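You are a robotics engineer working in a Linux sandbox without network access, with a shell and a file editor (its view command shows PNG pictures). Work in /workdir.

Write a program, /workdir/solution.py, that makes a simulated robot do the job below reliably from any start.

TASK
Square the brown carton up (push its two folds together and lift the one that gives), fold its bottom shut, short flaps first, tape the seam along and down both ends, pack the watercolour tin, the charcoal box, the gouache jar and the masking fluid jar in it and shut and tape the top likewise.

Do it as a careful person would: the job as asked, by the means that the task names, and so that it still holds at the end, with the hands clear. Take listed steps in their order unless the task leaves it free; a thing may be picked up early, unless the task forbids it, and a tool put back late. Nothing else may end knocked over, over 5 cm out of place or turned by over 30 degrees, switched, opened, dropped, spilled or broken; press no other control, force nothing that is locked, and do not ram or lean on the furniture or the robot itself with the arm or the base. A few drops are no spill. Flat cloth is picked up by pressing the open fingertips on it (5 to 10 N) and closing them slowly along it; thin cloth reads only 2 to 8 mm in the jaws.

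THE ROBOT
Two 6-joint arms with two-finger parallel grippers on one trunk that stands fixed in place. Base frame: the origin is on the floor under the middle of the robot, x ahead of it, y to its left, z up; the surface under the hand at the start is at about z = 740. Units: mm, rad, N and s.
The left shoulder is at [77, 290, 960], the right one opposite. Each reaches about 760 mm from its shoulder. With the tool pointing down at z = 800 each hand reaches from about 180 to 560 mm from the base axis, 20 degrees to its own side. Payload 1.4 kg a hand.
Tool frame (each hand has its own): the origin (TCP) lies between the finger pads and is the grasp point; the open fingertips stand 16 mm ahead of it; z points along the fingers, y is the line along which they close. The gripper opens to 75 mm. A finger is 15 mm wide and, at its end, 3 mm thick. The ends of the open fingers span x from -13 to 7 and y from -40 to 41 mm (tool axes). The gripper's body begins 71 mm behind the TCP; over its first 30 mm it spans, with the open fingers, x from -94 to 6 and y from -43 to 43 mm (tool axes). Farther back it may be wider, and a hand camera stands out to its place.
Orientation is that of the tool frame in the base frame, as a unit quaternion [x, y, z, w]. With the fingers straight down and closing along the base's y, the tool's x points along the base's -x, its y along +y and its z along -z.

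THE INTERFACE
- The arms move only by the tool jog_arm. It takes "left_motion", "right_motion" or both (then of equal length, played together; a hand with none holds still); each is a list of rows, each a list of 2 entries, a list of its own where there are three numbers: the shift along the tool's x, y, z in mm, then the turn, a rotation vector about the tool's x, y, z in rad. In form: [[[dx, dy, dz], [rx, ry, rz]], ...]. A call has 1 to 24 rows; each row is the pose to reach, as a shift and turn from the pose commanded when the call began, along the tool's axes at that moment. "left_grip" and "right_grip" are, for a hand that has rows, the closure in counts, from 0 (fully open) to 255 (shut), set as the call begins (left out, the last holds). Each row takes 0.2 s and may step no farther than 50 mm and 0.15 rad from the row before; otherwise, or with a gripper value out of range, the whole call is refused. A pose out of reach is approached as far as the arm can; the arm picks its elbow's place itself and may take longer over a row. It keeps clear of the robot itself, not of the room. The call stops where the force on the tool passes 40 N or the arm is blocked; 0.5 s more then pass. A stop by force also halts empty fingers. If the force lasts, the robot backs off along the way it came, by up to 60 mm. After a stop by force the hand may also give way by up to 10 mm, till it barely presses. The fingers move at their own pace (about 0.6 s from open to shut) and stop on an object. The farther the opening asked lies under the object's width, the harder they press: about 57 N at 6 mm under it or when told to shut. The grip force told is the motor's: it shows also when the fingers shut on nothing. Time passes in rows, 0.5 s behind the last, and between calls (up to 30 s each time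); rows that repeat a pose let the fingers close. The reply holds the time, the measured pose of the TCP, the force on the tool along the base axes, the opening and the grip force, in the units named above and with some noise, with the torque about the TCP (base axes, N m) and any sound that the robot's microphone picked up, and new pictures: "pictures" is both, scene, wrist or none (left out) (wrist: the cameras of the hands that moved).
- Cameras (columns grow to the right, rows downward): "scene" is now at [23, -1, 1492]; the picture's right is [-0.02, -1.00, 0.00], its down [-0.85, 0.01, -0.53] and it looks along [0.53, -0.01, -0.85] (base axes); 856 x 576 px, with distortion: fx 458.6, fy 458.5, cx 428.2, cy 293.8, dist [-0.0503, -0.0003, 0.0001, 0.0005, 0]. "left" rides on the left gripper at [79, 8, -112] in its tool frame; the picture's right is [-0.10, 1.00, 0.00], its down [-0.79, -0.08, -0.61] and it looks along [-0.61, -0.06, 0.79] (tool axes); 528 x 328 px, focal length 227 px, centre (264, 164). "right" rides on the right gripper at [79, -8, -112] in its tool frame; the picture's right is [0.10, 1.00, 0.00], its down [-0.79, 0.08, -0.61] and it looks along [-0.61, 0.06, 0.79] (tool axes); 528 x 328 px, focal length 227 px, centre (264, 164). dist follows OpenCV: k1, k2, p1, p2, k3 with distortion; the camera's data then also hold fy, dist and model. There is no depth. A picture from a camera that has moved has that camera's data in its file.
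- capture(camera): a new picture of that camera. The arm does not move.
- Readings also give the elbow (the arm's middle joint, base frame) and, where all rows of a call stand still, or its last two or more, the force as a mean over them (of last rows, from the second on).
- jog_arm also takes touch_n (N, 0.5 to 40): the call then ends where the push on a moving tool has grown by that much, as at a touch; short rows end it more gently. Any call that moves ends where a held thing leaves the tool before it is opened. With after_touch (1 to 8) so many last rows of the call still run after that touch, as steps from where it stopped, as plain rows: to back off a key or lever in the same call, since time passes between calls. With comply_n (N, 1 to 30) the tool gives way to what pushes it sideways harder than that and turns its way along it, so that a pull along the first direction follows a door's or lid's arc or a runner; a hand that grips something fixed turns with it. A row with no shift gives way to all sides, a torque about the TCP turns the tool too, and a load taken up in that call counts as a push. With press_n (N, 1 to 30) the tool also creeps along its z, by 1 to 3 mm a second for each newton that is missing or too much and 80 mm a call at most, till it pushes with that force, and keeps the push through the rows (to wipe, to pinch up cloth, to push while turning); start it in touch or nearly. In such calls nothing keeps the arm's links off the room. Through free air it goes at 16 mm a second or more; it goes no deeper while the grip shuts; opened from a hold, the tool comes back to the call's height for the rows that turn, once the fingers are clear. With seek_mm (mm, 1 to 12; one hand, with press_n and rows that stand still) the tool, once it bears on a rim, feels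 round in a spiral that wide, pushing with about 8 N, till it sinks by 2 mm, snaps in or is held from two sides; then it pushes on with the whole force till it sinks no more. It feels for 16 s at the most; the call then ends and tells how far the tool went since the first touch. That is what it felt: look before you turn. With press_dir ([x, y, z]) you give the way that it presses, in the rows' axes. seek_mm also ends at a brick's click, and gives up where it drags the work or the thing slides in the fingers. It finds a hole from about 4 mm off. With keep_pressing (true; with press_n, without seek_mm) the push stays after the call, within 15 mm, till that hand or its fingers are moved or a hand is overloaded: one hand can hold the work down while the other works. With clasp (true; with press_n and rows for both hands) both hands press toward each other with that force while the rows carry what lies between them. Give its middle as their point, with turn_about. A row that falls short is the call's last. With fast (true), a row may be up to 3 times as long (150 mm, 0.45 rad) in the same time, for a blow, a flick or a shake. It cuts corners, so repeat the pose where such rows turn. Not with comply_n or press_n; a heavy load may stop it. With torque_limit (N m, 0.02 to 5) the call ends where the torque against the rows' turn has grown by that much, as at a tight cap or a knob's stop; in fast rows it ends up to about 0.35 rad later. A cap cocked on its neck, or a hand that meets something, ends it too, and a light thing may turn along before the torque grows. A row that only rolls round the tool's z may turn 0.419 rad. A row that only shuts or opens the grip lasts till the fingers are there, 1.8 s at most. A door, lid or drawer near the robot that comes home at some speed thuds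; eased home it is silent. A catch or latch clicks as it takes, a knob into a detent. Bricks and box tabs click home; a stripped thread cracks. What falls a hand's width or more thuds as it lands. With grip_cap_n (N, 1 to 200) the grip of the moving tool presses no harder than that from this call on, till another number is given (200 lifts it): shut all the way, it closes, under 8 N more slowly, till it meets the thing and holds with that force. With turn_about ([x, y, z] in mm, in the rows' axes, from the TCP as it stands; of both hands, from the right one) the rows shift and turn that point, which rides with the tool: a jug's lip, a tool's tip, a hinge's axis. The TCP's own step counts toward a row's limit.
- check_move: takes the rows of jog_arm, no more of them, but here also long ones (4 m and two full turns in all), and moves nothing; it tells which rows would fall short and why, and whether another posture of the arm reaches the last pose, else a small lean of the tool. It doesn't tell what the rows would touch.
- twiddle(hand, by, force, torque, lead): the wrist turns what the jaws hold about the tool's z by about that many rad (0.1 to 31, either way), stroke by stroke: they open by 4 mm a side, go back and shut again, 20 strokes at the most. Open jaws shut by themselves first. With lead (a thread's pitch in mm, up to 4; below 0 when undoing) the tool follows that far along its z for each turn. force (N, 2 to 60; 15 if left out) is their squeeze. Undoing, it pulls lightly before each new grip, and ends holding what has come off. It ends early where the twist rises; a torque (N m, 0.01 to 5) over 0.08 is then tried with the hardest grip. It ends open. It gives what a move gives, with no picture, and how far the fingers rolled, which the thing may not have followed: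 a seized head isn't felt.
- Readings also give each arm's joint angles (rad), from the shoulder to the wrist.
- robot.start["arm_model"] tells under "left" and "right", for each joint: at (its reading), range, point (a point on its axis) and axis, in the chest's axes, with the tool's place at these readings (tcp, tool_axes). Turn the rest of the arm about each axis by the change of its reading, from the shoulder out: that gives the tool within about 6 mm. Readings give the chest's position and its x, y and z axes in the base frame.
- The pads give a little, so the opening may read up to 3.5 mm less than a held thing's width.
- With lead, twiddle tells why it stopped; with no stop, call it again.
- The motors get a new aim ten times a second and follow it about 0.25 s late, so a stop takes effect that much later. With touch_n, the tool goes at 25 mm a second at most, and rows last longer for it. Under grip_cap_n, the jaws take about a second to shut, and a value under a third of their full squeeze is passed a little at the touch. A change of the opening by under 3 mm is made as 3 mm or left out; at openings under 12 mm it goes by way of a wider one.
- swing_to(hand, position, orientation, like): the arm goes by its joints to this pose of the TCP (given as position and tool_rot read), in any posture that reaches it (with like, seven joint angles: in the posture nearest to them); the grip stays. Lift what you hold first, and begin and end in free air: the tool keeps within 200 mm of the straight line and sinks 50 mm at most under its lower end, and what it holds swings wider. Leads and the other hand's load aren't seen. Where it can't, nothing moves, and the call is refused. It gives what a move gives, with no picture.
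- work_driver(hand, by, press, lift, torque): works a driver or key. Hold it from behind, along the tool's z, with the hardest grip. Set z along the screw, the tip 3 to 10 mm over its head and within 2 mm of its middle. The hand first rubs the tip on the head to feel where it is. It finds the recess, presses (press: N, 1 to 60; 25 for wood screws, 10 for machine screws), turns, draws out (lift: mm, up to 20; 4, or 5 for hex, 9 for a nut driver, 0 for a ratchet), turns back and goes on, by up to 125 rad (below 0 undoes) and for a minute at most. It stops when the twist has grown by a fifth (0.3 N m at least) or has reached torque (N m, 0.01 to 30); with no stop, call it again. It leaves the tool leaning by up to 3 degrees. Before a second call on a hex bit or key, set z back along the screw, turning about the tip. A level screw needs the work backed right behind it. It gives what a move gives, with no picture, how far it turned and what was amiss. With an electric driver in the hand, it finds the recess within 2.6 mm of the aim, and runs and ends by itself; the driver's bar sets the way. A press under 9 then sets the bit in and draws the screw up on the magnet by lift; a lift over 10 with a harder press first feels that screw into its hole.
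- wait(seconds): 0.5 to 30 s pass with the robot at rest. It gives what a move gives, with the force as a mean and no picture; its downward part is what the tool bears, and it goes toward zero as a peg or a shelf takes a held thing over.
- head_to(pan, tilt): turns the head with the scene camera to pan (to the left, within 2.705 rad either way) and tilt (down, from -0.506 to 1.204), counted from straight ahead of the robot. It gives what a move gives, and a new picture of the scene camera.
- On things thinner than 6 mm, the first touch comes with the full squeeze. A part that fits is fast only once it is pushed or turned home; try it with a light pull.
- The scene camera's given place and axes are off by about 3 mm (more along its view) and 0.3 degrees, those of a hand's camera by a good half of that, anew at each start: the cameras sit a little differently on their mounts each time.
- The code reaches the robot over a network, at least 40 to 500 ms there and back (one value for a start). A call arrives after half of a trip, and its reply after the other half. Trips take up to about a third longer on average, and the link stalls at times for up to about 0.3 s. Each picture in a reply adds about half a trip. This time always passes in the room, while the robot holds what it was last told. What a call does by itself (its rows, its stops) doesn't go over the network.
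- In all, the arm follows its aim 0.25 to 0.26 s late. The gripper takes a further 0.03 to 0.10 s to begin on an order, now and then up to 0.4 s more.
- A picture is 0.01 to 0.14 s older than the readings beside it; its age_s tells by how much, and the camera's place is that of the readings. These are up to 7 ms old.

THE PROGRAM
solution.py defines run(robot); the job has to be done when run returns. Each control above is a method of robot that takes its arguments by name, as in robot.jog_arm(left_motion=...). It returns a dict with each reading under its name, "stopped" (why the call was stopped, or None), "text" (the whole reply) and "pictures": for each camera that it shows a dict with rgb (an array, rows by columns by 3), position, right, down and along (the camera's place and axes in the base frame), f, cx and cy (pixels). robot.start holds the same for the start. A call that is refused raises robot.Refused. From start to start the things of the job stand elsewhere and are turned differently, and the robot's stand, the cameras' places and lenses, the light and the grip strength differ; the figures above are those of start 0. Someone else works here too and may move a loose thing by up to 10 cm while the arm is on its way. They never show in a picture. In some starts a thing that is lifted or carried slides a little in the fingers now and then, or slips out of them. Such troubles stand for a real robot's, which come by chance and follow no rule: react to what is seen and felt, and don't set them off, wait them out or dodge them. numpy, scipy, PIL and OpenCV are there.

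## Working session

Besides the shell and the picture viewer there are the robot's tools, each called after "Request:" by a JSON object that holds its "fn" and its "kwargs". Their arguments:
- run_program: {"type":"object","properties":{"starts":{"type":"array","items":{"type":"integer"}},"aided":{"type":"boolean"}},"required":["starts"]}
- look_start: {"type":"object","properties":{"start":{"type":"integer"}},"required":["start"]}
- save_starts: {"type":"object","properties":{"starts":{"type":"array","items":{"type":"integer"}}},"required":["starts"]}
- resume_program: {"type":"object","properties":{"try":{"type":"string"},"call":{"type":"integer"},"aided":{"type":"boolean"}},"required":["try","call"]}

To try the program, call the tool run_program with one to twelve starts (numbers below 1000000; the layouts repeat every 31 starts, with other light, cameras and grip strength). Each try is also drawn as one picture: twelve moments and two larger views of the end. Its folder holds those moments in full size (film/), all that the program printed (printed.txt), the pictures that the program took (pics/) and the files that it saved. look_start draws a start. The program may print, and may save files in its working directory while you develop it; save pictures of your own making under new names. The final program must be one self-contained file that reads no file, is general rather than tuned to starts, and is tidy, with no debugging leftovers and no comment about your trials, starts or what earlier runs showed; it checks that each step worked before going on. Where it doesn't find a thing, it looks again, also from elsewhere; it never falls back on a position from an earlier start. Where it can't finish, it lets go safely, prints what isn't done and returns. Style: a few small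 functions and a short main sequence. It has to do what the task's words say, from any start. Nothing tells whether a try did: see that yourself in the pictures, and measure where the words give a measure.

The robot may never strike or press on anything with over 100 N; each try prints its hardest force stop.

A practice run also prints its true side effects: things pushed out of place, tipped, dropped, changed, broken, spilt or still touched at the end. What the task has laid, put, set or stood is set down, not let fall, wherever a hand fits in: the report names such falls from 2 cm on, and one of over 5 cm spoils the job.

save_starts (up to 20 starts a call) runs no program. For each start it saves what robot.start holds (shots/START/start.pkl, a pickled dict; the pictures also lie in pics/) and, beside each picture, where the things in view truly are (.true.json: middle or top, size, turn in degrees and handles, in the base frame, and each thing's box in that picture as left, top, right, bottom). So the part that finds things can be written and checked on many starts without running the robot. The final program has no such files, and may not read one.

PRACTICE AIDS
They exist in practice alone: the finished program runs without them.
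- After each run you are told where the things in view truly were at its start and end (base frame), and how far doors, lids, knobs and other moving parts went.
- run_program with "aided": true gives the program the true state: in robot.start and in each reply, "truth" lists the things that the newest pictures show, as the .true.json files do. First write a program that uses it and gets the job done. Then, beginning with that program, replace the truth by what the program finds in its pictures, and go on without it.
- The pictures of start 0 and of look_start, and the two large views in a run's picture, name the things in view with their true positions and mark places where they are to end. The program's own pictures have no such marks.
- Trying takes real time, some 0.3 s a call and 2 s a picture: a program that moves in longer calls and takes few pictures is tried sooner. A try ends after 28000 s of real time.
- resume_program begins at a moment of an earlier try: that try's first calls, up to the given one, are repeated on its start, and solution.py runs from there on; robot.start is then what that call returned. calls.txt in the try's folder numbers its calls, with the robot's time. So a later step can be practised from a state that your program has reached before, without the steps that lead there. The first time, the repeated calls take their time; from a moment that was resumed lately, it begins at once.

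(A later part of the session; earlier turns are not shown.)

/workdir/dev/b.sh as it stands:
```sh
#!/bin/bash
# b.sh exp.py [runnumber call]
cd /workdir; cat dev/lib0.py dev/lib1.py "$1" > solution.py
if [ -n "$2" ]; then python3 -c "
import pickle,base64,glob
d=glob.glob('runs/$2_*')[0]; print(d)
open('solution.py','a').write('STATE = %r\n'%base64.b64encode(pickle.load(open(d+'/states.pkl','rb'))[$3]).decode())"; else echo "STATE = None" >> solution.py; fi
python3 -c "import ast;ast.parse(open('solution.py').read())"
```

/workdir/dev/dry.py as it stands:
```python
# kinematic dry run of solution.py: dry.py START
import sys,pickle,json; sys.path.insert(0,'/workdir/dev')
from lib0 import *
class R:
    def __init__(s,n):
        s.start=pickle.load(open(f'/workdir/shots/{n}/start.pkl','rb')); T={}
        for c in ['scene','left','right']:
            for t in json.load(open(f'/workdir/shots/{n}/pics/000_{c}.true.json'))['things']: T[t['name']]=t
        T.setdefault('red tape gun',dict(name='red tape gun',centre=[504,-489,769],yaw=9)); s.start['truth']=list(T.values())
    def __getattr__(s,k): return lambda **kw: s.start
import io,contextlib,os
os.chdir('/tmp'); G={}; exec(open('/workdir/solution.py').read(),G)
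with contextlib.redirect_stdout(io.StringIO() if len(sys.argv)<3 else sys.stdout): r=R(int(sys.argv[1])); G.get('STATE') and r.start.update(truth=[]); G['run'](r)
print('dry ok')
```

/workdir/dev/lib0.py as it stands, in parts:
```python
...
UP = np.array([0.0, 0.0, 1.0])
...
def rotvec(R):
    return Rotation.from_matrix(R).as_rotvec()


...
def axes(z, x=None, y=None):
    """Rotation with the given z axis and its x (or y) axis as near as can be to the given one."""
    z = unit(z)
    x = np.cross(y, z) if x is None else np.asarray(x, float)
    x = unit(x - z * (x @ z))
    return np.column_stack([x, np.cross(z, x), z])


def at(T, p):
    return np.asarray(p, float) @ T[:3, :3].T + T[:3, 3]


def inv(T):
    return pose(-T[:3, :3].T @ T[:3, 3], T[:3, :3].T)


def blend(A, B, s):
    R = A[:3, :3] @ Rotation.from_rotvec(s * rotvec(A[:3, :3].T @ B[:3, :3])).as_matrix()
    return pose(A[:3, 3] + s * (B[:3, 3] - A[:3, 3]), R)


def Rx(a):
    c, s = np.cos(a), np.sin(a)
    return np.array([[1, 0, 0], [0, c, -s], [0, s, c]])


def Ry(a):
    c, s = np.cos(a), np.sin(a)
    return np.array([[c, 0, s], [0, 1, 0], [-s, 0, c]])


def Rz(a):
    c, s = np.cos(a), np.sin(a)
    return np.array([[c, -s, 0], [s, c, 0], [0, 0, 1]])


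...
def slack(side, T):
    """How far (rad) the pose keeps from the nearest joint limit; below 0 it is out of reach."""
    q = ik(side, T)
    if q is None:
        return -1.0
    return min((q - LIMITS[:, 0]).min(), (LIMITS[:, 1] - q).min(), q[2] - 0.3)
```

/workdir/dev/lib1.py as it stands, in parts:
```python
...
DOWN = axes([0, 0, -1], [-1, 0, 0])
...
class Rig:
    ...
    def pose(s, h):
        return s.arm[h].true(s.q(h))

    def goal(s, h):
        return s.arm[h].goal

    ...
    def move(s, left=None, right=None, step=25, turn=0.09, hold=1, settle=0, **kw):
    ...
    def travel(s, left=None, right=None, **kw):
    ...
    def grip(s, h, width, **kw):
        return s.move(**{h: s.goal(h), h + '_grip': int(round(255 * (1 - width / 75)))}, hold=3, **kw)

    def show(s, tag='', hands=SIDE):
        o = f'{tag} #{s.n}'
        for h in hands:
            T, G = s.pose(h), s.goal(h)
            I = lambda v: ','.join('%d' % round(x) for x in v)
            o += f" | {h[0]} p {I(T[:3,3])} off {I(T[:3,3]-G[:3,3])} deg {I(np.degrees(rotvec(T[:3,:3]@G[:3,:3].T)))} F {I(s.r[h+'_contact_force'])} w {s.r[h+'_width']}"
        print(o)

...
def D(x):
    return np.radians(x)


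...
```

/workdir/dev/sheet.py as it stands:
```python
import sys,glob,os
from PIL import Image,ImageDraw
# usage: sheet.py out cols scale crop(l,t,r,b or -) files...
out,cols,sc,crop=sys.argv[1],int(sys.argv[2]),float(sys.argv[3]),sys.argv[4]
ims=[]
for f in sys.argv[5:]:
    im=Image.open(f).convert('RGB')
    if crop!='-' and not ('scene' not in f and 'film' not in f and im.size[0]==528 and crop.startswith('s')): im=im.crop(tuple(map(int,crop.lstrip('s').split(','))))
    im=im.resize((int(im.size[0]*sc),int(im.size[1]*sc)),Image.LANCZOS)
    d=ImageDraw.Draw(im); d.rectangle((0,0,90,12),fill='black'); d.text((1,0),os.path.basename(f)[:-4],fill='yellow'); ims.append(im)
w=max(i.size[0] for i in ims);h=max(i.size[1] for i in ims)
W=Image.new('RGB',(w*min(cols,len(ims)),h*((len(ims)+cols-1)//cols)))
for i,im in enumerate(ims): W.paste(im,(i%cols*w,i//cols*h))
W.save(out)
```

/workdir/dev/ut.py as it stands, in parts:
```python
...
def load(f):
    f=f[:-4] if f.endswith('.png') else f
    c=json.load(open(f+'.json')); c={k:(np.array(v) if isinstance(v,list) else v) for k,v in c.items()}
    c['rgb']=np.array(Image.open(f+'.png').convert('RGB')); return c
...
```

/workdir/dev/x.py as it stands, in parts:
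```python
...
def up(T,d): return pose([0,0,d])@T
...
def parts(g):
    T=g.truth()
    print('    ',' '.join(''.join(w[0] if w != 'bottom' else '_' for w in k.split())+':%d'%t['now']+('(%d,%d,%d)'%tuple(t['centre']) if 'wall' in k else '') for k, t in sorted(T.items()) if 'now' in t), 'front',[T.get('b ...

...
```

Request:
{"fn": "resume_program", "kwargs": {"try": "029_start1", "call": 82, "aided": true}}

```text
start 1: the program ran to its end; ended at 155 s after 11 calls; force stops 0; side effects: kit carton left is still touched; kit carton back is still touched; picture: runs/032_start1/film.png
truly, at the start (base frame, mm): brown carton middle [402.0, -53.0, 742.0], turned -97.0 degrees; watercolour tin middle [436.0, 133.0, 751.0], turned 90.0 degrees; brown carton inside top [358.0, -48.0, 813.0], turned -97.0 degrees; charcoal box middle [624.0, 222.0, 753.0], turned 26.0 degrees; gouache jar middle [421.0, 218.0, 761.0], turned 131.0 degrees; masking fluid jar middle [577.0, 105.0, 761.0], turned -72.0 degrees; brown carton back bottom flap middle [300.0, -182.0, 751.0], turned to 0.0 degrees (shut 90.0, open 0.0); brown carton front bottom flap middle [317.0, -43.0, 742.0], turned to 0.0 degrees (shut 90.0, open 0.0); brown carton left bottom flap middle [324.0, -14.0, 748.0], turned to 0.0 degrees (shut 90.0, open 0.0); brown carton back wall middle [386.0, -192.0, 751.0], turned to 178.0 degrees (shut 90.0, open 0.0); brown carton left wall middle [406.0, -23.0, 748.0], turned to 2.0 degrees (shut 90.0, open 0.0); brown carton left top flap middle [488.0, -33.0, 748.0], turned to 0.0 degrees (shut 90.0, open 0.0); brown carton back top flap middle [472.0, -202.0, 751.0], turned to 0.0 degrees (shut 90.0, open 0.0); brown carton front top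 flap middle [488.0, -63.0, 742.0], turned to 0.0 degrees (shut 90.0, open 0.0)
truly, at the end (base frame, mm): brown carton middle [388.0, -62.0, 771.0], turned -105.0 degrees; watercolour tin middle [437.0, 135.0, 751.0], turned 90.0 degrees; charcoal box middle [624.0, 222.0, 753.0], turned 26.0 degrees; gouache jar middle [421.0, 218.0, 761.0], turned 131.0 degrees; masking fluid jar middle [577.0, 105.0, 761.0], turned -72.0 degrees; brown carton left wall middle [414.0, 38.0, 872.0], turned to 112.6 degrees (shut 90.0, open 0.0); brown carton left top flap middle [494.0, 17.0, 872.0], turned to 1.0 degrees (shut 90.0, open 0.0); brown carton left bottom flap middle [334.0, 59.0, 872.0], turned to 0.0 degrees (shut 90.0, open 0.0); brown carton back wall middle [391.0, -50.0, 914.0], turned to 67.4 degrees (shut 90.0, open 0.0); brown carton right wall middle [365.0, -150.0, 813.0], turned to 112.6 degrees (shut 90.0, open 0.0); brown carton back top flap middle [475.0, -72.0, 914.0], turned to -0.1 degrees (shut 90.0, open 0.0); brown carton right top flap middle [445.0, -171.0, 813.0], turned to -0.0 degrees (shut 90.0, open 0.0); brown carton back bottom flap middle [308.0, -28.0, 914.0], turned to 0.2 degrees (shut 90.0, open 0.0); brown carton right bottom flap middle [285.0, -129.0, 813.0], turned to -0.0 degrees (shut 90.0, open 0.0); brown carton front bottom flap middle [304.0, -40.0, 772.0], turned to 1.0 degrees (shut 90.0, open 0.0); carton leaflet middle [750.0, -93.0, 873.0], turned -99.0 degrees
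truly, parts that move: brown carton back bottom flap turns from 90 (shut) to 0 (open) degrees: 0 at the start, 0 to 0.2 on the way, 0.2 at the end; brown carton front bottom flap turns from 90 (shut) to 0 (open) degrees: 0 at the start, 0 to 1.2 on the way, 1 at the end; brown carton left bottom flap turns from 90 (shut) to 0 (open) degrees: 0 at the start, 0 to 0 on the way, 0 at the end; brown carton back wall turns from 90 (shut) to 0 (open) degrees: 178 at the start, 62.4 to 178 on the way, 67.4 at the end; brown carton left wall turns from 90 (shut) to 0 (open) degrees: 2 at the start, 2 to 117.6 on the way, 112.6 at the end; brown carton left top flap turns from 90 (shut) to 0 (open) degrees: 0 at the start, 0 to 1.1 on the way, 1 at the end; brown carton back top flap turns from 90 (shut) to 0 (open) degrees: 0 at the start, -0.2 to 0 on the way, -0.1 at the end; brown carton front top flap turns from 90 (shut) to 0 (open) degrees: 0 at the start, 0 to 0 on the way, 0 at the end
near #88 | l p 431,108,834 off 2,0,1 deg 0,-1,0 F 0,0,1 w 40.0 | r p 401,-181,837 off 7,-2,4 deg 0,-1,0 F 0,0,-2 w 40.0
     [424.0, 56.0, 814.0] 85.2 [398.0, -146.0, 813.0] 0
clasp #90 | l p 427,81,836 off 1,-1,3 deg 0,-1,0 F 3,11,2 w 40.0 | r p 403,-154,838 off 6,1,5 deg 0,-2,0 F -1,-11,2 w 40.0
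     [425.0, 66.0, 814.0] 89.9 [401.0, -136.0, 814.0] 0
(50, 0, 0) #91 | l p 425,81,881 off -1,-1,-2 deg 0,1,0 F 3,10,-2 w 40.0 | r p 396,-153,884 off -1,1,1 deg 0,0,0 F 0,-10,-2 w 40.0
     [423.0, 65.0, 859.0] 90.4 [393.0, -136.0, 859.0] 2
(70, 0, 15) #92 | l p 430,76,901 off -1,-1,-2 deg 0,0,0 F 0,10,-2 w 40.0 | r p 404,-158,902 off 2,1,-1 deg 0,0,0 F -2,-8,-2 w 40.0
     [422.0, 62.0, 878.0] 90.4 [395.0, -140.0, 878.0] 16
(70, 0, 25) #93 | l p 427,60,902 off -8,-14,1 deg 0,0,-2 F 1,3,-2 w 40.0 | r p 400,-152,909 off -5,11,7 deg 2,-1,3 F -1,-2,0 w 40.0
     [418.0, 40.0, 877.0] 117.6 [366.0, -146.0, 813.0] 19
```

```bash
cd /workdir/dev
cat > e13.py <<'E'

def main(g):
    h='right'
    for pit,yaw,flip in ((30,0,1),(30,0,-1),(45,0,1),(30,30,1),(30,30,-1),(0,45,1)):
      for y in (-250,-180,-120,-60,0,60):
        d=np.array([np.cos(D(pit))*np.cos(D(yaw)),np.cos(D(pit))*np.sin(D(yaw)),-np.sin(D(pit))])
        R=axes(d,x=flip*Y)
        Ts=[pose([x,y,885],R) for x in range(460,190,-15)]
        Ts=[T for T in Ts if slack(-1,T)>0]
        if not Ts: print(pit,yaw,flip,y,'none'); continue
        rel=[inv(g.arm[h].cmd)@T for T in Ts]
        r=g.robot.check_move(right_motion=[[T[:3,3].tolist(),rotvec(T[:3,:3]).tolist()] for T in rel])
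        print(pit,yaw,flip,y,[int(Ts[0][0,3]),int(Ts[-1][0,3])],r['text'][:260].replace('\n',' '))
def main0(g,m=main):
    g.travel(left=pose([330,330,950],DOWN)); m(g)
main=main0
E
cat g0.py e13.py > x.py; ./b.sh dev/x.py
```

```text
(no output)
```

Request:
{"fn": "run_program", "kwargs": {"starts": [1], "aided": true}}

```text
start 1: the program ran to its end; ended at 12 s after 29 calls; force stops 0; side effects: none; picture: runs/033_start1/film.png
truly, at the start (base frame, mm): brown carton middle [402.0, -53.0, 742.0], turned -97.0 degrees; watercolour tin middle [436.0, 133.0, 751.0], turned 90.0 degrees; brown carton inside top [358.0, -48.0, 813.0], turned -97.0 degrees; charcoal box middle [624.0, 222.0, 753.0], turned 26.0 degrees; gouache jar middle [421.0, 218.0, 761.0], turned 131.0 degrees; masking fluid jar middle [577.0, 105.0, 761.0], turned -72.0 degrees; brown carton back bottom flap middle [300.0, -182.0, 751.0], turned to 0.0 degrees (shut 90.0, open 0.0); brown carton front bottom flap middle [317.0, -43.0, 742.0], turned to 0.0 degrees (shut 90.0, open 0.0); brown carton left bottom flap middle [324.0, -14.0, 748.0], turned to 0.0 degrees (shut 90.0, open 0.0); brown carton back wall middle [386.0, -192.0, 751.0], turned to 178.0 degrees (shut 90.0, open 0.0); brown carton left wall middle [406.0, -23.0, 748.0], turned to 2.0 degrees (shut 90.0, open 0.0); brown carton left top flap middle [488.0, -33.0, 748.0], turned to 0.0 degrees (shut 90.0, open 0.0); brown carton back top flap middle [472.0, -202.0, 751.0], turned to 0.0 degrees (shut 90.0, open 0.0); brown carton front top flap middle [488.0, -63.0, 742.0], turned to 0.0 degrees (shut 90.0, open 0.0)
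truly, at the end (base frame, mm): brown carton middle [402.0, -53.0, 742.0], turned -97.0 degrees; watercolour tin middle [436.0, 133.0, 751.0], turned 90.0 degrees; brown carton inside top [358.0, -48.0, 813.0], turned -97.0 degrees; charcoal box middle [624.0, 222.0, 753.0], turned 26.0 degrees; gouache jar middle [421.0, 218.0, 761.0], turned 131.0 degrees; masking fluid jar middle [577.0, 105.0, 761.0], turned -72.0 degrees; brown carton back bottom flap middle [300.0, -182.0, 751.0], turned to 0.0 degrees (shut 90.0, open 0.0); brown carton front bottom flap middle [317.0, -43.0, 742.0], turned to 0.0 degrees (shut 90.0, open 0.0); brown carton left bottom flap middle [324.0, -14.0, 748.0], turned to 0.0 degrees (shut 90.0, open 0.0); brown carton back wall middle [386.0, -192.0, 751.0], turned to 178.0 degrees (shut 90.0, open 0.0); brown carton left wall middle [406.0, -23.0, 748.0], turned to 2.0 degrees (shut 90.0, open 0.0); brown carton back top flap middle [472.0, -202.0, 751.0], turned to 0.0 degrees (shut 90.0, open 0.0); brown carton left top flap middle [488.0, -33.0, 748.0], turned to 0.0 degrees (shut 90.0, open 0.0); brown carton front top flap middle [488.0, -63.0, 742.0], turned to 0.0 degrees (shut 90.0, open 0.0)
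truly, parts that move: brown carton back bottom flap turns from 90 (shut) to 0 (open) degrees: 0 at the start, 0 to 0 on the way, 0 at the end; brown carton front bottom flap turns from 90 (shut) to 0 (open) degrees: 0 at the start, 0 to 0 on the way, 0 at the end; brown carton left bottom flap turns from 90 (shut) to 0 (open) degrees: 0 at the start, 0 to 0 on the way, 0 at the end; brown carton back wall turns from 90 (shut) to 0 (open) degrees: 178 at the start, 178 to 178 on the way, 178 at the end; brown carton left wall turns from 90 (shut) to 0 (open) degrees: 2 at the start, 2 to 2 on the way, 2 at the end; brown carton left top flap turns from 90 (shut) to 0 (open) degrees: 0 at the start, 0 to 0 on the way, 0 at the end; brown carton back top flap turns from 90 (shut) to 0 (open) degrees: 0 at the start, 0 to 0 on the way, 0 at the end; brown carton front top flap turns from 90 (shut) to 0 (open) degrees: 0 at the start, 0 to 0 on the way, 0 at the end
base axes)
30 0 -1 60 [460, 205] right hand would fall short: row 16, 17, 18 (row 16: the arm would meet the robot's body; short by 8.0 mm and 0.0 rad; no clear posture reaches the last pose from here; it does with the tool turned by [0.0, 0.262, 0.0] rad about the base axes)
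45 0 1 -250 [460, 235] right hand would fall short: row 15, 16 (row 15: the arm would meet the robot's body; short by 13.0 mm and 0.0 rad; no clear posture reaches the last pose from here; it does with the tool turned by [0.0, 0.262, 0.0] rad about the base axes)
45 0 1 -180 [460, 280] every row is in reach
45 0 1 -120 [460, 370] every row is in reach
45 0 1 -60 [460, 445] every row is in reach
45 0 1 0 none
45 0 1 60 none
30 30 1 -250 [460, 205] right hand would fall short: row 13 (row 13: joint 3 at its end (1 is at the shoulder); short by 81.0 mm and 0.0 rad; no clear posture reaches the last pose from here; it does with the tool turned by [-0.192, 0.471, 0.122] rad about the base axes)
30 30 1 -180 [460, 340] every row is in reach
30 30 1 -120 [460, 325] every row is in reach
30 30 1 -60 [460, 280] every row is in reach
30 30 1 0 [460, 325] every row is in reach
30 30 1 60 [460, 370] every row is in reach
30 30 -1 -250 [460, 355] every row is in reach
30 30 -1 -180 [460, 325] every row is in reach
30 30 -1 -120 [460, 205] right hand would fall short: row 17, 18 (row 17: the arm would meet the robot's body; short by 17.0 mm and 0.0 rad; no clear posture reaches the last pose from here; it does with the tool turned by [-0.175, 0.175, -0.105] rad about the base axes)
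30 30 -1 -60 [460, 205] right hand would fall short: row 17, 18 (row 17: the arm would meet the robot's body; short by 17.0 mm and 0.0 rad; no clear posture reaches the last pose from here; it does with the tool turned by [-0.175, 0.175, -0.105] rad about the base axes)
30 30 -1 0 [460, 205] right hand would fall short: row 17, 18 (row 17: the arm would meet the robot's body; short by 17.0 mm and 0.0 rad; no clear posture reaches the last pose from here; it does with the tool turned by [-0.175, 0.175, -0.105] rad about the base axes)
30 30 -1 60 [460, 205] right hand would fall short: row 17, 18 (row 17: the arm would meet the robot's body; short by 16.0 mm and 0.0 rad; no clear posture reaches the last pose from here; it does with the tool turned by [-0.175, 0.175, -0.105] rad about the base axes)
0 45 1 -250 none
0 45 1 -180 none
0 45 1 -120 none
0 45 1 -60 none
0 45 1 0 none
0 45 1 60 [460, 460] every row is in reach
```

```bash
cd /workdir; cut -c1-130 runs/033_start1/printed.txt | head -20
```

```text
30 0 1 -250 [460, 370] every row is in reach
30 0 1 -180 [460, 340] every row is in reach
30 0 1 -120 [460, 340] every row is in reach
30 0 1 -60 [460, 400] every row is in reach
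30 0 1 0 [460, 460] every row is in reach
30 0 1 60 none
30 0 -1 -250 [460, 205] right hand would fall short: row 11, 12, 13 (row 11: joint 3 at its end (1 is at the shoulder); short by 6
30 0 -1 -180 [460, 205] right hand would fall short: row 16, 17, 18 (row 16: the arm would meet the robot's body; short by 8.0 mm 
30 0 -1 -120 [460, 205] right hand would fall short: row 16, 17, 18 (row 16: the arm would meet the robot's body; short by 8.0 mm 
30 0 -1 -60 [460, 205] right hand would fall short: row 16, 17, 18 (row 16: the arm would meet the robot's body; short by 8.0 mm a
30 0 -1 0 [460, 205] right hand would fall short: row 16, 17, 18 (row 16: the arm would meet the robot's body; short by 8.0 mm and
30 0 -1 60 [460, 205] right hand would fall short: row 16, 17, 18 (row 16: the arm would meet the robot's body; short by 8.0 mm an
45 0 1 -250 [460, 235] right hand would fall short: row 15, 16 (row 15: the arm would meet the robot's body; short by 13.0 mm and 
45 0 1 -180 [460, 280] every row is in reach
45 0 1 -120 [460, 370] every row is in reach
45 0 1 -60 [460, 445] every row is in reach
45 0 1 0 none
45 0 1 60 none
30 30 1 -250 [460, 205] right hand would fall short: row 13 (row 13: joint 3 at its end (1 is at the shoulder); short by 81.0 mm a
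30 30 1 -180 [460, 340] every row is in reach
```

```bash
cd /workdir/dev; cat > s6.py <<'E'
from lib0 import *
D=np.radians; Y=np.array([0,1.,0])
for side,fl in ((-1,-1),(-1,1)):
  print('side',side,'flip',fl)
  for phi in (0,20,35):
    for pit in (90,80,70):
        o=[]
        for x in (450,480,510):
          for y in (-80,-150):
            R=Ry(D(pit))@axes([np.cos(D(phi)),-side*np.sin(D(phi)),0],x=fl*Y)
            o.append('%5.2f'%slack(side,pose([x,y,962],R)))
        o2=[]
        for x in (280,330):
          for y in (-80,-150):
            R=Ry(D(pit-55))@axes([np.cos(D(phi)),-side*np.sin(D(phi)),0],x=fl*Y)
            o2.append('%5.2f'%slack(side,pose([x,y,890],R)))
        print(phi,pit,' '.join(o),'|',' '.join(o2))
E
python3 s6.py
```

```text
side -1 flip -1
0 90 -0.16  0.06 -1.00 -0.08 -1.00 -1.00 |  0.64  0.38  0.69  0.42
0 80  0.21  0.33  0.10  0.26 -1.00  0.16 |  0.47  0.28  0.56  0.30
0 70  0.48  0.58  0.43  0.55  0.34  0.49 |  0.31  0.18  0.43  0.21
20 90  0.23  0.25  0.10  0.16 -1.00  0.00 |  0.32  0.09  0.38  0.17
20 80  0.51  0.51  0.44  0.46  0.34  0.38 |  0.22 -0.03  0.28  0.05
20 70  0.76  0.77  0.72  0.73  0.66  0.68 |  0.15 -0.12  0.22 -0.04
35 90  0.44  0.36  0.35  0.28  0.20  0.17 |  0.12 -0.06  0.22  0.05
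35 80  0.70  0.62  0.63  0.57  0.55  0.49 |  0.03 -0.19  0.12 -0.07
35 70  0.94  0.77  0.90  0.75  0.84  0.73 | -0.13 -1.13 -0.07 -0.40
side -1 flip 1
0 90  0.06  0.15 -0.03  0.07 -1.00 -0.08 | -0.39 -0.14 -0.16  0.06
0 80  0.04  0.21  0.07  0.23  0.10  0.25 | -0.33 -0.09 -0.07  0.01
0 70  0.03  0.20  0.06  0.22  0.09  0.24 | -0.17 -0.19  0.09 -0.09
20 90  0.17  0.33  0.19  0.26  0.17  0.16 |  0.00 -0.09  0.12  0.04
20 80  0.16  0.34  0.18  0.35  0.20  0.36 | -0.06 -0.24  0.07 -0.08
20 70  0.16  0.34  0.18  0.35  0.20  0.36 | -0.28 -1.95 -0.12 -0.44
35 90  0.22  0.43  0.24  0.36  0.25  0.27 | -0.03 -0.11  0.13  0.07
35 80  0.22  0.43  0.23  0.43  0.25  0.44 | -0.10 -0.21  0.07 -0.01
35 70  0.22  0.43  0.24  0.43  0.26  0.44 | -0.62 -1.16 -0.26 -0.35
```

```bash
cd /workdir/dev; cat > e14.py <<'E'

def flapgrip(F,a,p,phi=10,s=-45,lift=0):
    # F: frame at the edge the carton tips about (x along b when lying)
    B=F@pose(lift*UP,Ry(D(a)))
    hinge=at(B,[-172,s,144]); R=F[:3,:3]@Ry(D(p))
    return pose(hinge+R@[-62,0,0],R@axes([np.cos(D(phi)),np.sin(D(phi)),0],x=-Y))
def main(g):
    F=pose([411,-23,741],Rz(D(-7)))@pose([121,0,0])
    def st(a): g.show(a,['right']); parts(g)
    T=flapgrip(F,0,0); G=pose(T[:3,3],flapgrip(F,0,28)[:3,:3])
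    pre=G@pose([0,0,-30])
    g.travel(left=up(g.goal('left'),60),right=up(g.goal('right'),70),right_grip=60)
    g.travel(left=pose([330,330,950],DOWN),right=up(pre,70)); g.move(right=pre,settle=1,pictures='both'); st('pre')
    g.move(right=G,step=15); g.grip('right',0,pictures='both'); st('grip')
    g.move(right=[flapgrip(F,a,28) for a in (10,20,30)],pictures='scene'); st(30)
    F2=pose([430-72,-90,741],Rz(0))
    for s in (.33,.67,1):
        g.move(right=flapgrip(blend(F,F2,s),30+38*s,28+52*s,lift=8),pictures='scene'); st(s)
    g.move(right=[flapgrip(F2,a,80) for a in (68,80,90)],pictures='scene',step=12); st(90)
    g.grip('right',30); g.move(right=g.goal('right')@pose([0,0,-40],Rx(D(0))),pictures='scene'); st('off')
E
cat g0.py e14.py > x.py; ./b.sh dev/x.py 016 72;  python3 dry.py 1 v | grep -E "ERR|ok|Err"
```

```text
runs/016_start1
ERR left out of reach [435.1 190.6 995.8] [-0.   0.7  1.1  1.6  0.6 -0.3]
dry ok
```

```bash
cd /workdir/dev; sed -i "s/g.travel(left=up(g.goal('left'),60),right=up(g.goal('right'),70),right_grip=60)/g.travel(left=pose([330,330,950],DOWN),right=up(g.goal('right'),20),right_grip=60)/" e14.py; cat g0.py e14.py > x.py; ./b.sh dev/x.py 016 72;  python3 dry.py 1 v | grep -E "ERR|ok|Err"; tail -8 ../runs/016_start1/printed.txt
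```

```text
runs/016_start1
dry ok
    b_f:0 btf:0 bw:65 f_f:0 l_f:0 ltf:1 lw:114 r_f:0 rtf:0 rw:114 None None
(45, 50) #70 | l p 435,190,935 off 0,-1,0 deg 0,0,0 F -1,0,-1 w 0.0 | r p 404,-91,898 off 0,-2,-3 deg 0,0,0 F 0,-1,-1 w 0.0
    b_f:0 btf:0 bw:92 f_f:0 l_f:0 ltf:1 lw:87 r_f:0 rtf:0 rw:87 None None
(60, 65) #71 | l p 435,190,935 off 0,-1,0 deg 0,0,0 F 0,-1,-1 w 0.0 | r p 401,-105,914 off 0,0,-3 deg 0,0,0 F 0,0,-2 w 0.0
    b_f:0 btf:0 bw:94 f_f:0 l_f:0 ltf:1 lw:85 r_f:0 rtf:0 rw:85 None None
(80, 90) #72 | l p 436,190,936 off 0,0,0 deg 0,0,0 F 0,-1,-1 w 0.0 | r p 399,-126,939 off 0,-1,-3 deg 0,0,0 F 0,1,-2 w 0.0
    b_f:0 btf:0 bw:94 f_f:0 l_f:0 ltf:1 lw:85 r_f:0 rtf:0 rw:85 None None
    b_f:0 btf:0 bw:94 f_f:0 l_f:0 ltf:1 lw:85 r_f:0 rtf:0 rw:85 None None
```

Request:
{"fn": "resume_program", "kwargs": {"try": "016_start1", "call": 72, "aided": true}}

```text
start 1: the program ran to its end; ended at 149 s after 13 calls; force stops 0; side effects: none; picture: runs/034_start1/film.png
truly, at the start (base frame, mm): brown carton middle [402.0, -53.0, 742.0], turned -97.0 degrees; watercolour tin middle [436.0, 133.0, 751.0], turned 90.0 degrees; brown carton inside top [358.0, -48.0, 813.0], turned -97.0 degrees; charcoal box middle [624.0, 222.0, 753.0], turned 26.0 degrees; gouache jar middle [421.0, 218.0, 761.0], turned 131.0 degrees; masking fluid jar middle [577.0, 105.0, 761.0], turned -72.0 degrees; brown carton back bottom flap middle [300.0, -182.0, 751.0], turned to 0.0 degrees (shut 90.0, open 0.0); brown carton front bottom flap middle [317.0, -43.0, 742.0], turned to 0.0 degrees (shut 90.0, open 0.0); brown carton left bottom flap middle [324.0, -14.0, 748.0], turned to 0.0 degrees (shut 90.0, open 0.0); brown carton back wall middle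 [386.0, -192.0, 751.0], turned to 178.0 degrees (shut 90.0, open 0.0); brown carton left wall middle [406.0, -23.0, 748.0], turned to 2.0 degrees (shut 90.0, open 0.0); brown carton left top flap middle [488.0, -33.0, 748.0], turned to 0.0 degrees (shut 90.0, open 0.0); brown carton back top flap middle [472.0, -202.0, 751.0], turned to 0.0 degrees (shut 90.0, open 0.0); brown carton front top flap middle [488.0, -63.0, 742.0], turned to 0.0 degrees (shut 90.0, open 0.0)
truly, at the end (base frame, mm): brown carton middle [438.0, -31.0, 742.0], turned -109.0 degrees; watercolour tin middle [437.0, 135.0, 751.0], turned 90.0 degrees; charcoal box middle [624.0, 222.0, 753.0], turned 26.0 degrees; gouache jar middle [421.0, 218.0, 761.0], turned 131.0 degrees; masking fluid jar middle [577.0, 105.0, 761.0], turned -72.0 degrees; brown carton back top flap middle [513.0, -76.0, 884.0], turned to -0.2 degrees (shut 90.0, open 0.0); brown carton back wall middle [432.0, -48.0, 884.0], turned to 97.6 degrees (shut 90.0, open 0.0); brown carton right top flap middle [480.0, -163.0, 813.0], turned to -0.0 degrees (shut 90.0, open 0.0); brown carton right wall middle [402.0, -136.0, 813.0], turned to 82.4 degrees (shut 90.0, open 0.0); brown carton back bottom flap middle [350.0, -20.0, 881.0], turned to 5.4 degrees (shut 90.0, open 0.0); brown carton right bottom flap middle [324.0, -109.0, 813.0], turned to -0.1 degrees (shut 90.0, open 0.0); brown carton left top flap middle [545.0, 29.0, 813.0], turned to 1.1 degrees (shut 90.0, open 0.0); brown carton left wall middle [468.0, 57.0, 813.0], turned to 82.4 degrees (shut 90.0, open 0.0); brown carton front top flap middle [519.0, -59.0, 742.0], turned to 0.1 degrees (shut 90.0, open 0.0); brown carton left bottom flap middle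 [390.0, 83.0, 813.0], turned to 0.0 degrees (shut 90.0, open 0.0); brown carton front bottom flap middle [356.0, -3.0, 743.0], turned to 1.4 degrees (shut 90.0, open 0.0)
truly, parts that move: brown carton back bottom flap turns from 90 (shut) to 0 (open) degrees: 0 at the start, 0 to 18.4 on the way, 5.4 at the end; brown carton front bottom flap turns from 90 (shut) to 0 (open) degrees: 0 at the start, 0 to 5.2 on the way, 1.4 at the end; brown carton left bottom flap turns from 90 (shut) to 0 (open) degrees: 0 at the start, 0 to 0 on the way, 0 at the end; brown carton back wall turns from 90 (shut) to 0 (open) degrees: 178 at the start, 94.8 to 178 on the way, 97.6 at the end; brown carton left wall turns from 90 (shut) to 0 (open) degrees: 2 at the start, 2 to 85.2 on the way, 82.4 at the end; brown carton left top flap turns from 90 (shut) to 0 (open) degrees: 0 at the start, 0 to 1.1 on the way, 1.1 at the end; brown carton back top flap turns from 90 (shut) to 0 (open) degrees: 0 at the start, -0.2 to 0 on the way, -0.2 at the end; brown carton front top flap turns from 90 (shut) to 0 (open) degrees: 0 at the start, 0 to 0.1 on the way, 0.1 at the end
pre #76 | r p 267,-56,902 off 1,0,3 deg 0,-1,0 F -2,0,5 w 57.0
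     b_f:12 btf:0 bw:96(389,-42,887) f_f:3 ftf:0 l_f:0 ltf:1 lw:83(427,60,816) r_f:0 rtf:0 rw:83(364,-133,816) front [[402.0, -31.0, 745.0], -108.0, 3]
grip #78 | r p 293,-56,883 off 0,-2,-2 deg -1,0,0 F -1,0,2 w 0.0
     b_f:8 btf:0 bw:97(429,-47,885) f_f:1 l_f:0 ltf:1 lw:82(466,57,814) r_f:0 rtf:0 rw:82(400,-135,814) front [[437.0, -31.0, 743.0], -109.0, 1]
30 #79 | r p 395,-68,978 off 0,-2,-2 deg 0,0,0 F -1,-2,0 w 0.0
     b_f:5 btf:0 bw:97(432,-48,884) f_f:1 l_f:0 ltf:1 lw:82(468,57,813) r_f:0 rtf:0 rw:82(402,-136,813) front [[438.0, -31.0, 742.0], -109.0, 0]
0.33 #80 | r p 397,-94,1017 off -1,0,1 deg 0,-1,0 F -1,0,0 w 0.0
     b_f:5 btf:0 bw:97(432,-48,884) f_f:1 l_f:0 ltf:1 lw:82(468,57,813) r_f:0 rw:82(402,-136,813) front [[438.0, -31.0, 742.0], -109.0, 0]
0.67 #81 | r p 407,-119,1025 off 1,-2,-3 deg 0,0,-1 F -2,-2,-1 w 0.0
     b_f:5 btf:0 bw:97(432,-48,884) f_f:1 l_f:0 ltf:1 lw:82(468,57,813) r_f:0 rtf:0 rw:82(402,-136,813) front [[438.0, -31.0, 742.0], -109.0, 0]
1 #82 | r p 416,-137,1021 off 0,-2,-3 deg 0,0,0 F -3,-1,-2 w 0.0
     b_f:5 btf:0 bw:97(432,-48,884) f_f:1 l_f:0 ltf:1 lw:82(468,57,813) r_f:0 rtf:0 rw:82(402,-136,813) front [[438.0, -31.0, 742.0], -109.0, 0]
90 #83 | r p 491,-137,973 off -1,-2,-1 deg 0,0,0 F -3,-1,-1 w 0.0
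     b_f:5 btf:0 bw:97(432,-48,884) f_f:1 l_f:0 ltf:1 lw:82(468,57,813) r_f:0 rtf:0 rw:82(402,-136,813) front [[438.0, -31.0, 742.0], -109.0, 0]
off #85 | r p 485,-143,1010 off 1,-1,-3 deg 0,0,0 F -2,0,-2 w 30.0
     b_f:5 btf:0 bw:97(432,-48,884) f_f:1 l_f:0 ltf:1 lw:82(468,57,813) r_f:0 rtf:0 rw:82(402,-136,813) front [[438.0, -31.0, 742.0], -109.0, 0]
```

```bash
cd /workdir; rm -f dev/*.png; ls runs/034_start1/film runs/034_start1/pics | grep png | tr '\n' ' '; python3 dev/sheet.py dev/a.png 3 0.9 s300,150,800,520 $(ls runs/034_start1/film/*.png | head -6)  $(ls runs/034_start1/pics/*.png | head -3)
```

```text
00_116s.png 01_118s.png 02_126s.png 03_129s.png 04_133s.png 05_136s.png 06_138s.png 07_140s.png 08_142s.png 09_145s.png 10_149s.png 11_149s.png 097_scene.png 102_right.png 102_scene.png 104_right.png 104_scene.png 105_scene.png 106_scene.png 107_scene.png 108_scene.png 109_scene.png 111_scene.png 
```

View /workdir/dev/a.png

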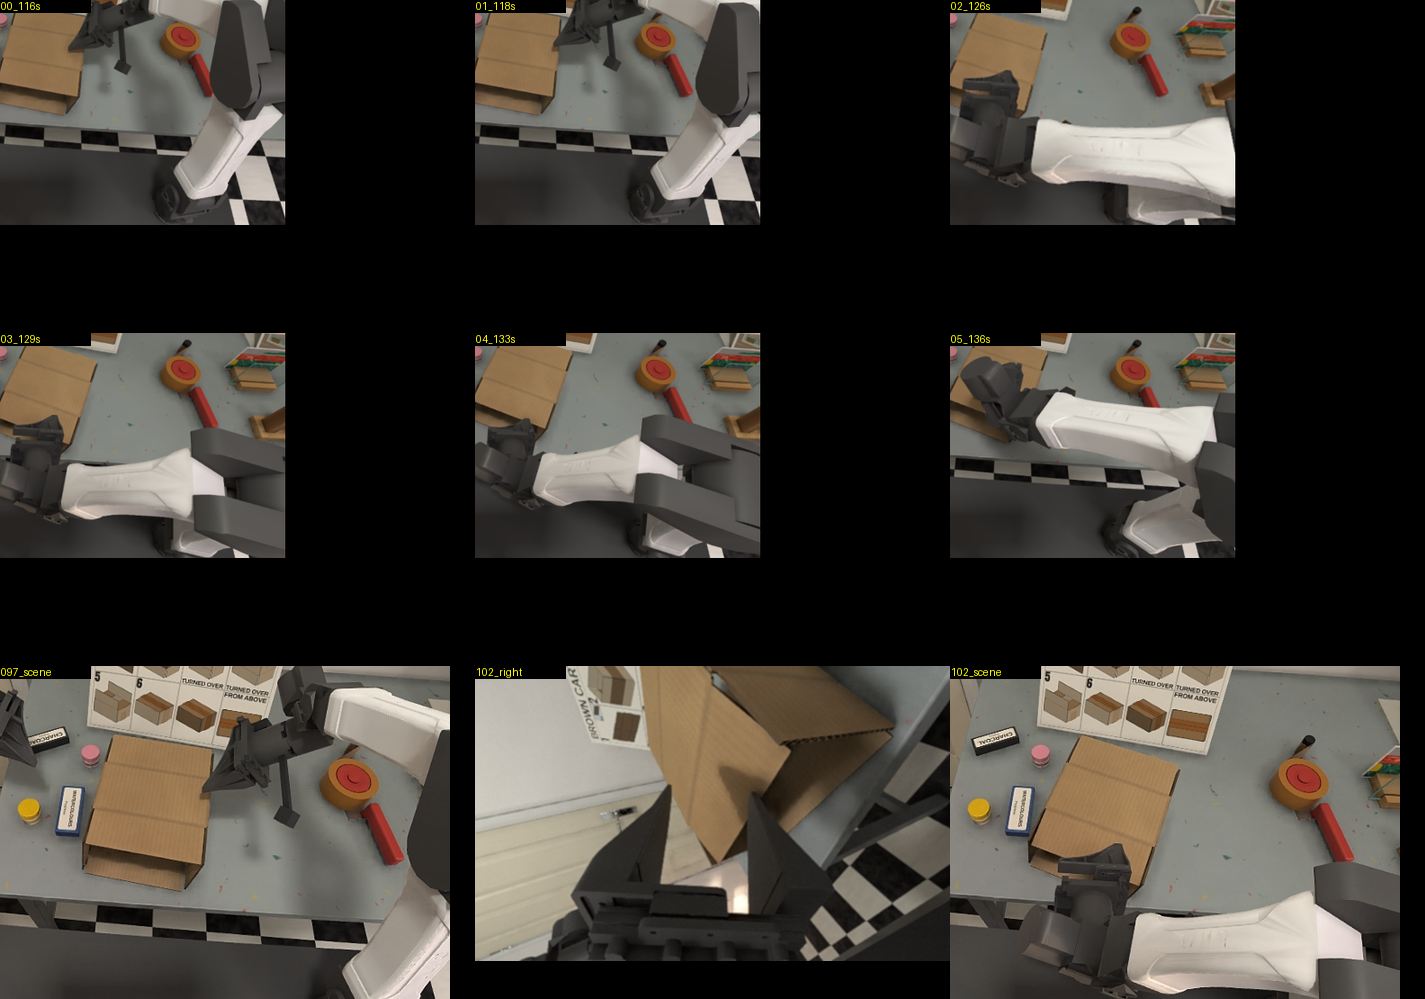

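```bash
cd /workdir/dev; cat ut.py; cat cal2.py; cat ../runs/034_start1/pics/102_right.json; ls ../runs/034_start1/pics | head -8
```

```text
import sys,json,pickle,glob,os; sys.path.insert(0,'/workdir/dev')
from lib0 import *
from PIL import Image,ImageDraw
np.set_printoptions(precision=2,suppress=True,linewidth=200)
def load(f):
    f=f[:-4] if f.endswith('.png') else f
    c=json.load(open(f+'.json')); c={k:(np.array(v) if isinstance(v,list) else v) for k,v in c.items()}
    c['rgb']=np.array(Image.open(f+'.png').convert('RGB')); return c
def project(c,P):
    d=np.asarray(P,float)-c['position']; z=d@c['along']; x=d@c['right']/z; y=d@c['down']/z
    if 'dist' in c:
        k1,k2,p1,p2,k3=c['dist']; r=x*x+y*y; g=1+r*(k1+r*(k2+r*k3))
        x,y=x*g+2*p1*x*y+p2*(r+2*x*x),y*g+p1*(r+2*y*y)+2*p2*x*y
    return np.stack([c['cx']+c['f']*x,c['cy']+c.get('fy',c['f'])*y],-1)
def ortho(c,T,xr,yr,res):
    xs=np.arange(xr[0],xr[1],res);ys=np.arange(yr[1],yr[0],-res)
    X,Y=np.meshgrid(xs,ys);uv=project(c,at(T,np.stack([X,Y,0*X],-1))).astype(np.float32)
    return cv2.remap(c['rgb'],uv[...,0]-.5,uv[...,1]-.5,cv2.INTER_CUBIC)
def grid(im,xr,yr,res,st=20):
    im=Image.fromarray(im);d=ImageDraw.Draw(im,'RGBA')
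    for x in range(int(np.ceil(xr[0]/st))*st,xr[1],st):
        d.line(((x-xr[0])/res,0,(x-xr[0])/res,9999),fill=(0,255,255,70)); d.text(((x-xr[0])/res+1,0),str(x),fill='yellow')
    for y in range(int(np.ceil(yr[0]/st))*st,yr[1],st):
        d.line((0,(yr[1]-y)/res,9999,(yr[1]-y)/res),fill=(0,255,255,70)); d.text((0,(yr[1]-y)/res),str(y),fill='yellow')
    return np.array(im)
SIDE={'left':1,'right':-1}
def read(r,h): return pose(r[h+'_position'],Rotation.from_quat(r[h+'_tool_rot']).as_matrix())
def jac(s,q):
    T=fk(s,q);J=[]
    for i in range(6):
        d=np.zeros(6);d[i]=1e-5;U=fk(s,q+d);J.append(np.r_[(U[:3,3]-T[:3,3])/1000,rotvec(U[:3,:3]@T[:3,:3].T)]/1e-5)
    return np.array(J).T
def last(): return sorted(glob.glob('/workdir/runs/*start*'))[-1]
import sys; sys.path.insert(0,'/workdir/dev')
from ut import *
from scipy.optimize import least_squares
res=pickle.load(open(sys.argv[1]+'/cal.pkl','rb'))
def com(s,q):
    p,T=chain(s,q); return np.array([(p[0]+p[1])/2,(p[1]+p[2])/2,p[2],p[3],at(T,[-40,0,-95])])
M=np.array([1.2,1.0,0.4,0.4,0.7])
def grav(s,q): return np.array([-(com(s,q+np.eye(6)[i]*1e-4)[:,2]-com(s,q)[:,2])@M*9.81/0.1 for i in range(6)])
for h in SIDE:
    s=SIDE[h]; D=[d for d in res if d[0]==h]
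    G=[grav(s,d[1]) for d in D]
    Fr=[-jac(s,d[1]).T@np.r_[d[8][h+'_contact_force'],d[8][h+'_moment']] for d in D]
    def resid(x,mode,split=False):
        out=[]
        for d,g,fr in zip(D,G,Fr):
            _,q,T,T1,c,P,Q,n,r,f=d
            dq=x[:6]*1e-3
            if mode>=1: dq=dq+x[15:21]*1e-3*g
            if mode>=2: dq=dq+x[21:27]*1e-3*np.tanh(g/0.05)
            if mode>=3: dq=dq+x[27:33]*1e-3*np.tanh(fr/np.array([.2,.2,.2,.2,.1,.05]))
            C0=pose(c['position'],np.c_[c['right'],c['down'],c['along']])
            C=pose([x[12],x[13],0],Rz(x[14]*1e-3))@fk(s,q+dq)@inv(fk(s,q))@C0@pose(x[6:9],Rotation.from_rotvec(x[9:12]*1e-3).as_matrix())
            p=at(inv(C),P); uv=p[:,:2]/p[:,2:]*c['f']+[c['cx'],c['cy']]
            out.append(((uv-Q)*n).sum(1))
        if split: return out
        return np.r_[np.concatenate(out),x[:6]/30,x[6:9]/.5,x[9:12]/1.,x[12:15]/.2,x[15:]/20]
    for mode in range(4):
        o=least_squares(resid,np.zeros(33),args=(mode,),loss='soft_l1',f_scale=1)
        print(h,mode,'rms',np.array([np.sqrt((e**2).mean()) for e in resid(o.x,mode,True)]).round(1).tolist()); np.set_printoptions(precision=0)
        print('   off',o.x[:6],'cam',o.x[6:12],'w',o.x[12:15],'flex',o.x[15:21],'play',o.x[21:27],'dir',o.x[27:]); np.set_printoptions(precision=2)
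{"position": [173.7, -143.9, 955.4], "right": [-0.4581, -0.0636, -0.8866], "down": [-0.6185, 0.7392, 0.2665], "along": [0.6384, 0.6704, -0.378], "f": 227.1, "cx": 264.0, "cy": 164.0, "age_s": 0.042}097_scene.json
097_scene.png
102_right.json
102_right.png
102_scene.json
102_scene.png
104_right.json
104_right.png
```

```bash
cd /workdir/dev; cat cal.py; python3 -c "
import pickle
s=pickle.load(open('../shots/1/start.pkl','rb'))
print(s.keys()); print(s['arm_model']); print({k:(v if k!='rgb' else v.shape) for k,v in s['pictures']['scene'].items()}); print({k:(v if k!='rgb' else v.shape) for k,v in s['pictures']['left'].items()})"
```

```text
import sys; sys.path.insert(0,'/workdir/dev')
from ut import *
from scipy.optimize import least_squares
from scipy.ndimage import map_coordinates
run=sys.argv[1]
L=pickle.load(open(f'{run}/log.pkl','rb'))
t=[x for x in [x for l in L for x in l[2].get('truth',[])] if x['name']=='brown carton inside'][0]
pv=[x for x in [x for l in L for x in l[2].get('truth',[])] if x['name']=='brown carton back wall'][0]; lw=[x for x in [x for l in L for x in l[2].get('truth',[])] if x['name']=='brown carton left wall'][0]
a=unit((np.array(lw['centre'])-pv['pivot'])*[1,1,0]); b=np.cross(a,UP)
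O=np.array([*t['top'][:2],740.])+45*b; F=pose(O,np.c_[a,b,UP])
segs=[((100,-116,7.5),(100,116,7.5),(1,0,0)),((-240,-120,12.5),(-240,120,12.5),(-1,0,0))]
for s in(-1,1): segs+=[((-238,121*s,12.5),(-43,121*s,12.5),(0,s,0)),((-34,117*s,11.5),(96,117*s,7.5),(0,s,0))]
P=[];N=[]
for p,q,n in segs:
    for u in np.linspace(0.04,0.96,25): P.append(np.array(p)*(1-u)+np.array(q)*u);N.append(n)
P=at(F,P);N=np.array(N)@F[:3,:3].T
def cam(c,x):
    R=Rotation.from_rotvec(x[3:]/300).as_matrix(); d=dict(c); d['position']=c['position']+x[:3]
    for k in('right','down','along'): d[k]=R@c[k]
    return d
res=[];ims=[]
for h in SIDE:
  fs=sorted(glob.glob(f'{run}/pics/*_{h}.png'))[1:]
  rs=[(r,cmd) for n,kw,r,cmd in L if kw.get('pictures') and h+'_motion' in kw]
  for f,(r,cmd) in zip(fs,rs):
    c=load(f); im=cv2.GaussianBlur(c['rgb'].astype(np.float32),(0,0),0.8)
    br=(im[...,0]-im[...,2]); x=np.zeros(6); V=im.mean(2)
    for rad in (30,20,12,6,4,3):
        d=cam(c,x); ok=(P-d['position'])@d['along']>40
        uv=project(d,P); tt=project(d,P+np.cross(N,UP))-uv; n=np.c_[-tt[:,1],tt[:,0]]; n/=np.linalg.norm(n,axis=1)[:,None]
        n*=np.sign(((project(d,P+N)-uv)*n).sum(1))[:,None]
        s=np.arange(-rad,rad+.01,.25); S=uv[:,None]+n[:,None]*s[None,:,None]
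        g=lambda I,S: map_coordinates(I,[S[...,1]-.5,S[...,0]-.5],order=1,cval=np.nan)
        e=g(br,S-n[:,None])-g(br,S+n[:,None]); out=g(V,S+n[:,None]*8)
        e=np.where(out>70,e,0); e=np.nan_to_num(e)
        k=e.argmax(1); ok&=e.max(1)>15; Q=uv+n*s[k][:,None]
        if ok.sum()<20: break
        fn=lambda x: np.r_[((project(cam(c,x),P[ok])-Q[ok])*n[ok]).sum(1),x/30]
        o=least_squares(fn,x,loss='soft_l1' if rad>10 else 'cauchy',f_scale=max(rad/8,.6)); x=o.x
    if ok.sum()<45: continue
    rms=np.median(abs(o.fun[:-6])); d=cam(c,x)
    C0=pose(c['position'],np.c_[c['right'],c['down'],c['along']]);C1=pose(d['position'],np.c_[d['right'],d['down'],d['along']])
    T=read(r,h); T1=C1@inv(C0)@T
    q=np.delete(r[h+'_joint angles'],2); dq=ik(SIDE[h],T1)-q
    c.pop("rgb"); gd=abs(o.fun[:-6])<1.2; res.append((h,q,T,T1,c,P[ok][gd],Q[ok][gd],n[ok][gd],r,f))
    print(h[0],ok.sum(),'%.2f'%rms,'tcp',np.round(T1[:3,3]-T[:3,3]).astype(int),'rot(tool)',np.round(np.degrees(rotvec(T[:3,:3].T@T1[:3,:3])),1),'dq',np.round(dq*1000).astype(int),'q',np.round(q,1))
pickle.dump(res,open(run+'/cal.pkl','wb'))
dict_keys(['stopped', 'text', 'clock', 'left_position', 'left_tool_rot', 'left_contact_force', 'left_moment', 'left_width', 'left_grip_force', 'left_joint angles', 'left_elbow', 'right_position', 'right_tool_rot', 'right_contact_force', 'right_moment', 'right_width', 'right_grip_force', 'right_joint angles', 'right_elbow', 'chest position', 'chest axes', 'head pan, tilt', 'pictures', 'arm_model'])
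{'left': {'at': [0.28623, 0.2419, 0.0, 1.67429, 1.22697, 1.57464, 0.27646], 'range': [[-2.58309, 3.01942], [-1.53589, 2.05949], [0.0, 0.0], [0.03491, 3.05433], [-1.53589, 1.53589], [0.03491, 3.10669], [-2.05949, 2.05949]], 'point': [[60.0, 300.0, -40.9], [79.2, 294.3, 0.0], [79.2, 294.3, 0.0], [139.9, 276.5, 256.3], [380.5, 205.7, 229.8], [418.3, 194.6, 155.7], [380.4, 205.9, 120.5]], 'axis': [[0.0, 0.0, -1.0], [0.2823, 0.9593, 0.0], [0.0, 0.0, 0.0], [0.2823, 0.9593, 0.0], [0.2823, 0.9593, 0.0], [0.9593, -0.2823, -0.0017], [0.0005, -0.0042, 1.0]], 'slides': [False, False, False, False, False, False, False], 'tcp': [336.3, 206.8, -10.5], 'tool_axes': [[-1.0, 0.0097, 0.0005], [0.0097, 0.9999, 0.0042], [-0.0005, 0.0042, -1.0]]}, 'right': {'at': [0.71209, 0.16895, 0.0, 1.53135, 1.44129, 1.55858, 0.69761], 'range': [[-2.58309, 3.01942], [-1.53589, 2.05949], [0.0, 0.0], [0.03491, 3.05433], [-1.53589, 1.53589], [0.03491, 3.10669], [-2.05949, 2.05949]], 'point': [[60.0, -300.0, -40.9], [75.1, -286.9, 0.0], [75.1, -286.9, 0.0], [108.7, -257.9, 260.2], [298.5, -94.1, 288.1], [328.4, -68.3, 214.1], [298.2, -93.8, 178.8]], 'axis': [[0.0, 0.0, 1.0], [-0.6535, 0.757, 0.0], [0.0, 0.0, 0.0], [-0.6535, 0.757, 0.0], [-0.6535, 0.757, 0.0], [-0.757, -0.6535, 0.0001], [-0.008, 0.0091, -0.9999]], 'slides': [False, False, False, False, False, False, False], 'tcp': [253.2, -93.2, 48.1], 'tool_axes': [[-0.9999, -0.0147, 0.0079], [-0.0146, 0.9999, 0.0092], [-0.008, 0.0091, -0.9999]]}}
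{'position': array([  23. ,    5.3, 1492.2]), 'right': array([ 0.0766, -0.9971,  0.    ]), 'down': array([-0.8435, -0.0648, -0.5332]), 'along': array([ 0.5317,  0.0408, -0.846 ]), 'f': 435.8, 'cx': 428.2, 'cy': 293.8, 'fy': 435.7, 'dist': array([-0.0503, -0.0003,  0.0001,  0.0005,  0.    ]), 'model': 'radial', 'age_s': 0.024, 'rgb': (576, 856, 3)}
{'position': array([ 257.5,  214.7, 1061.1]), 'right': array([0.1071, 0.9943, 0.0054]), 'down': array([ 0.7861, -0.088 ,  0.6119]), 'along': array([ 0.6088, -0.0613, -0.7909]), 'f': 227.1, 'cx': 264.0, 'cy': 164.0, 'age_s': 0.017, 'rgb': (328, 528, 3)}
```

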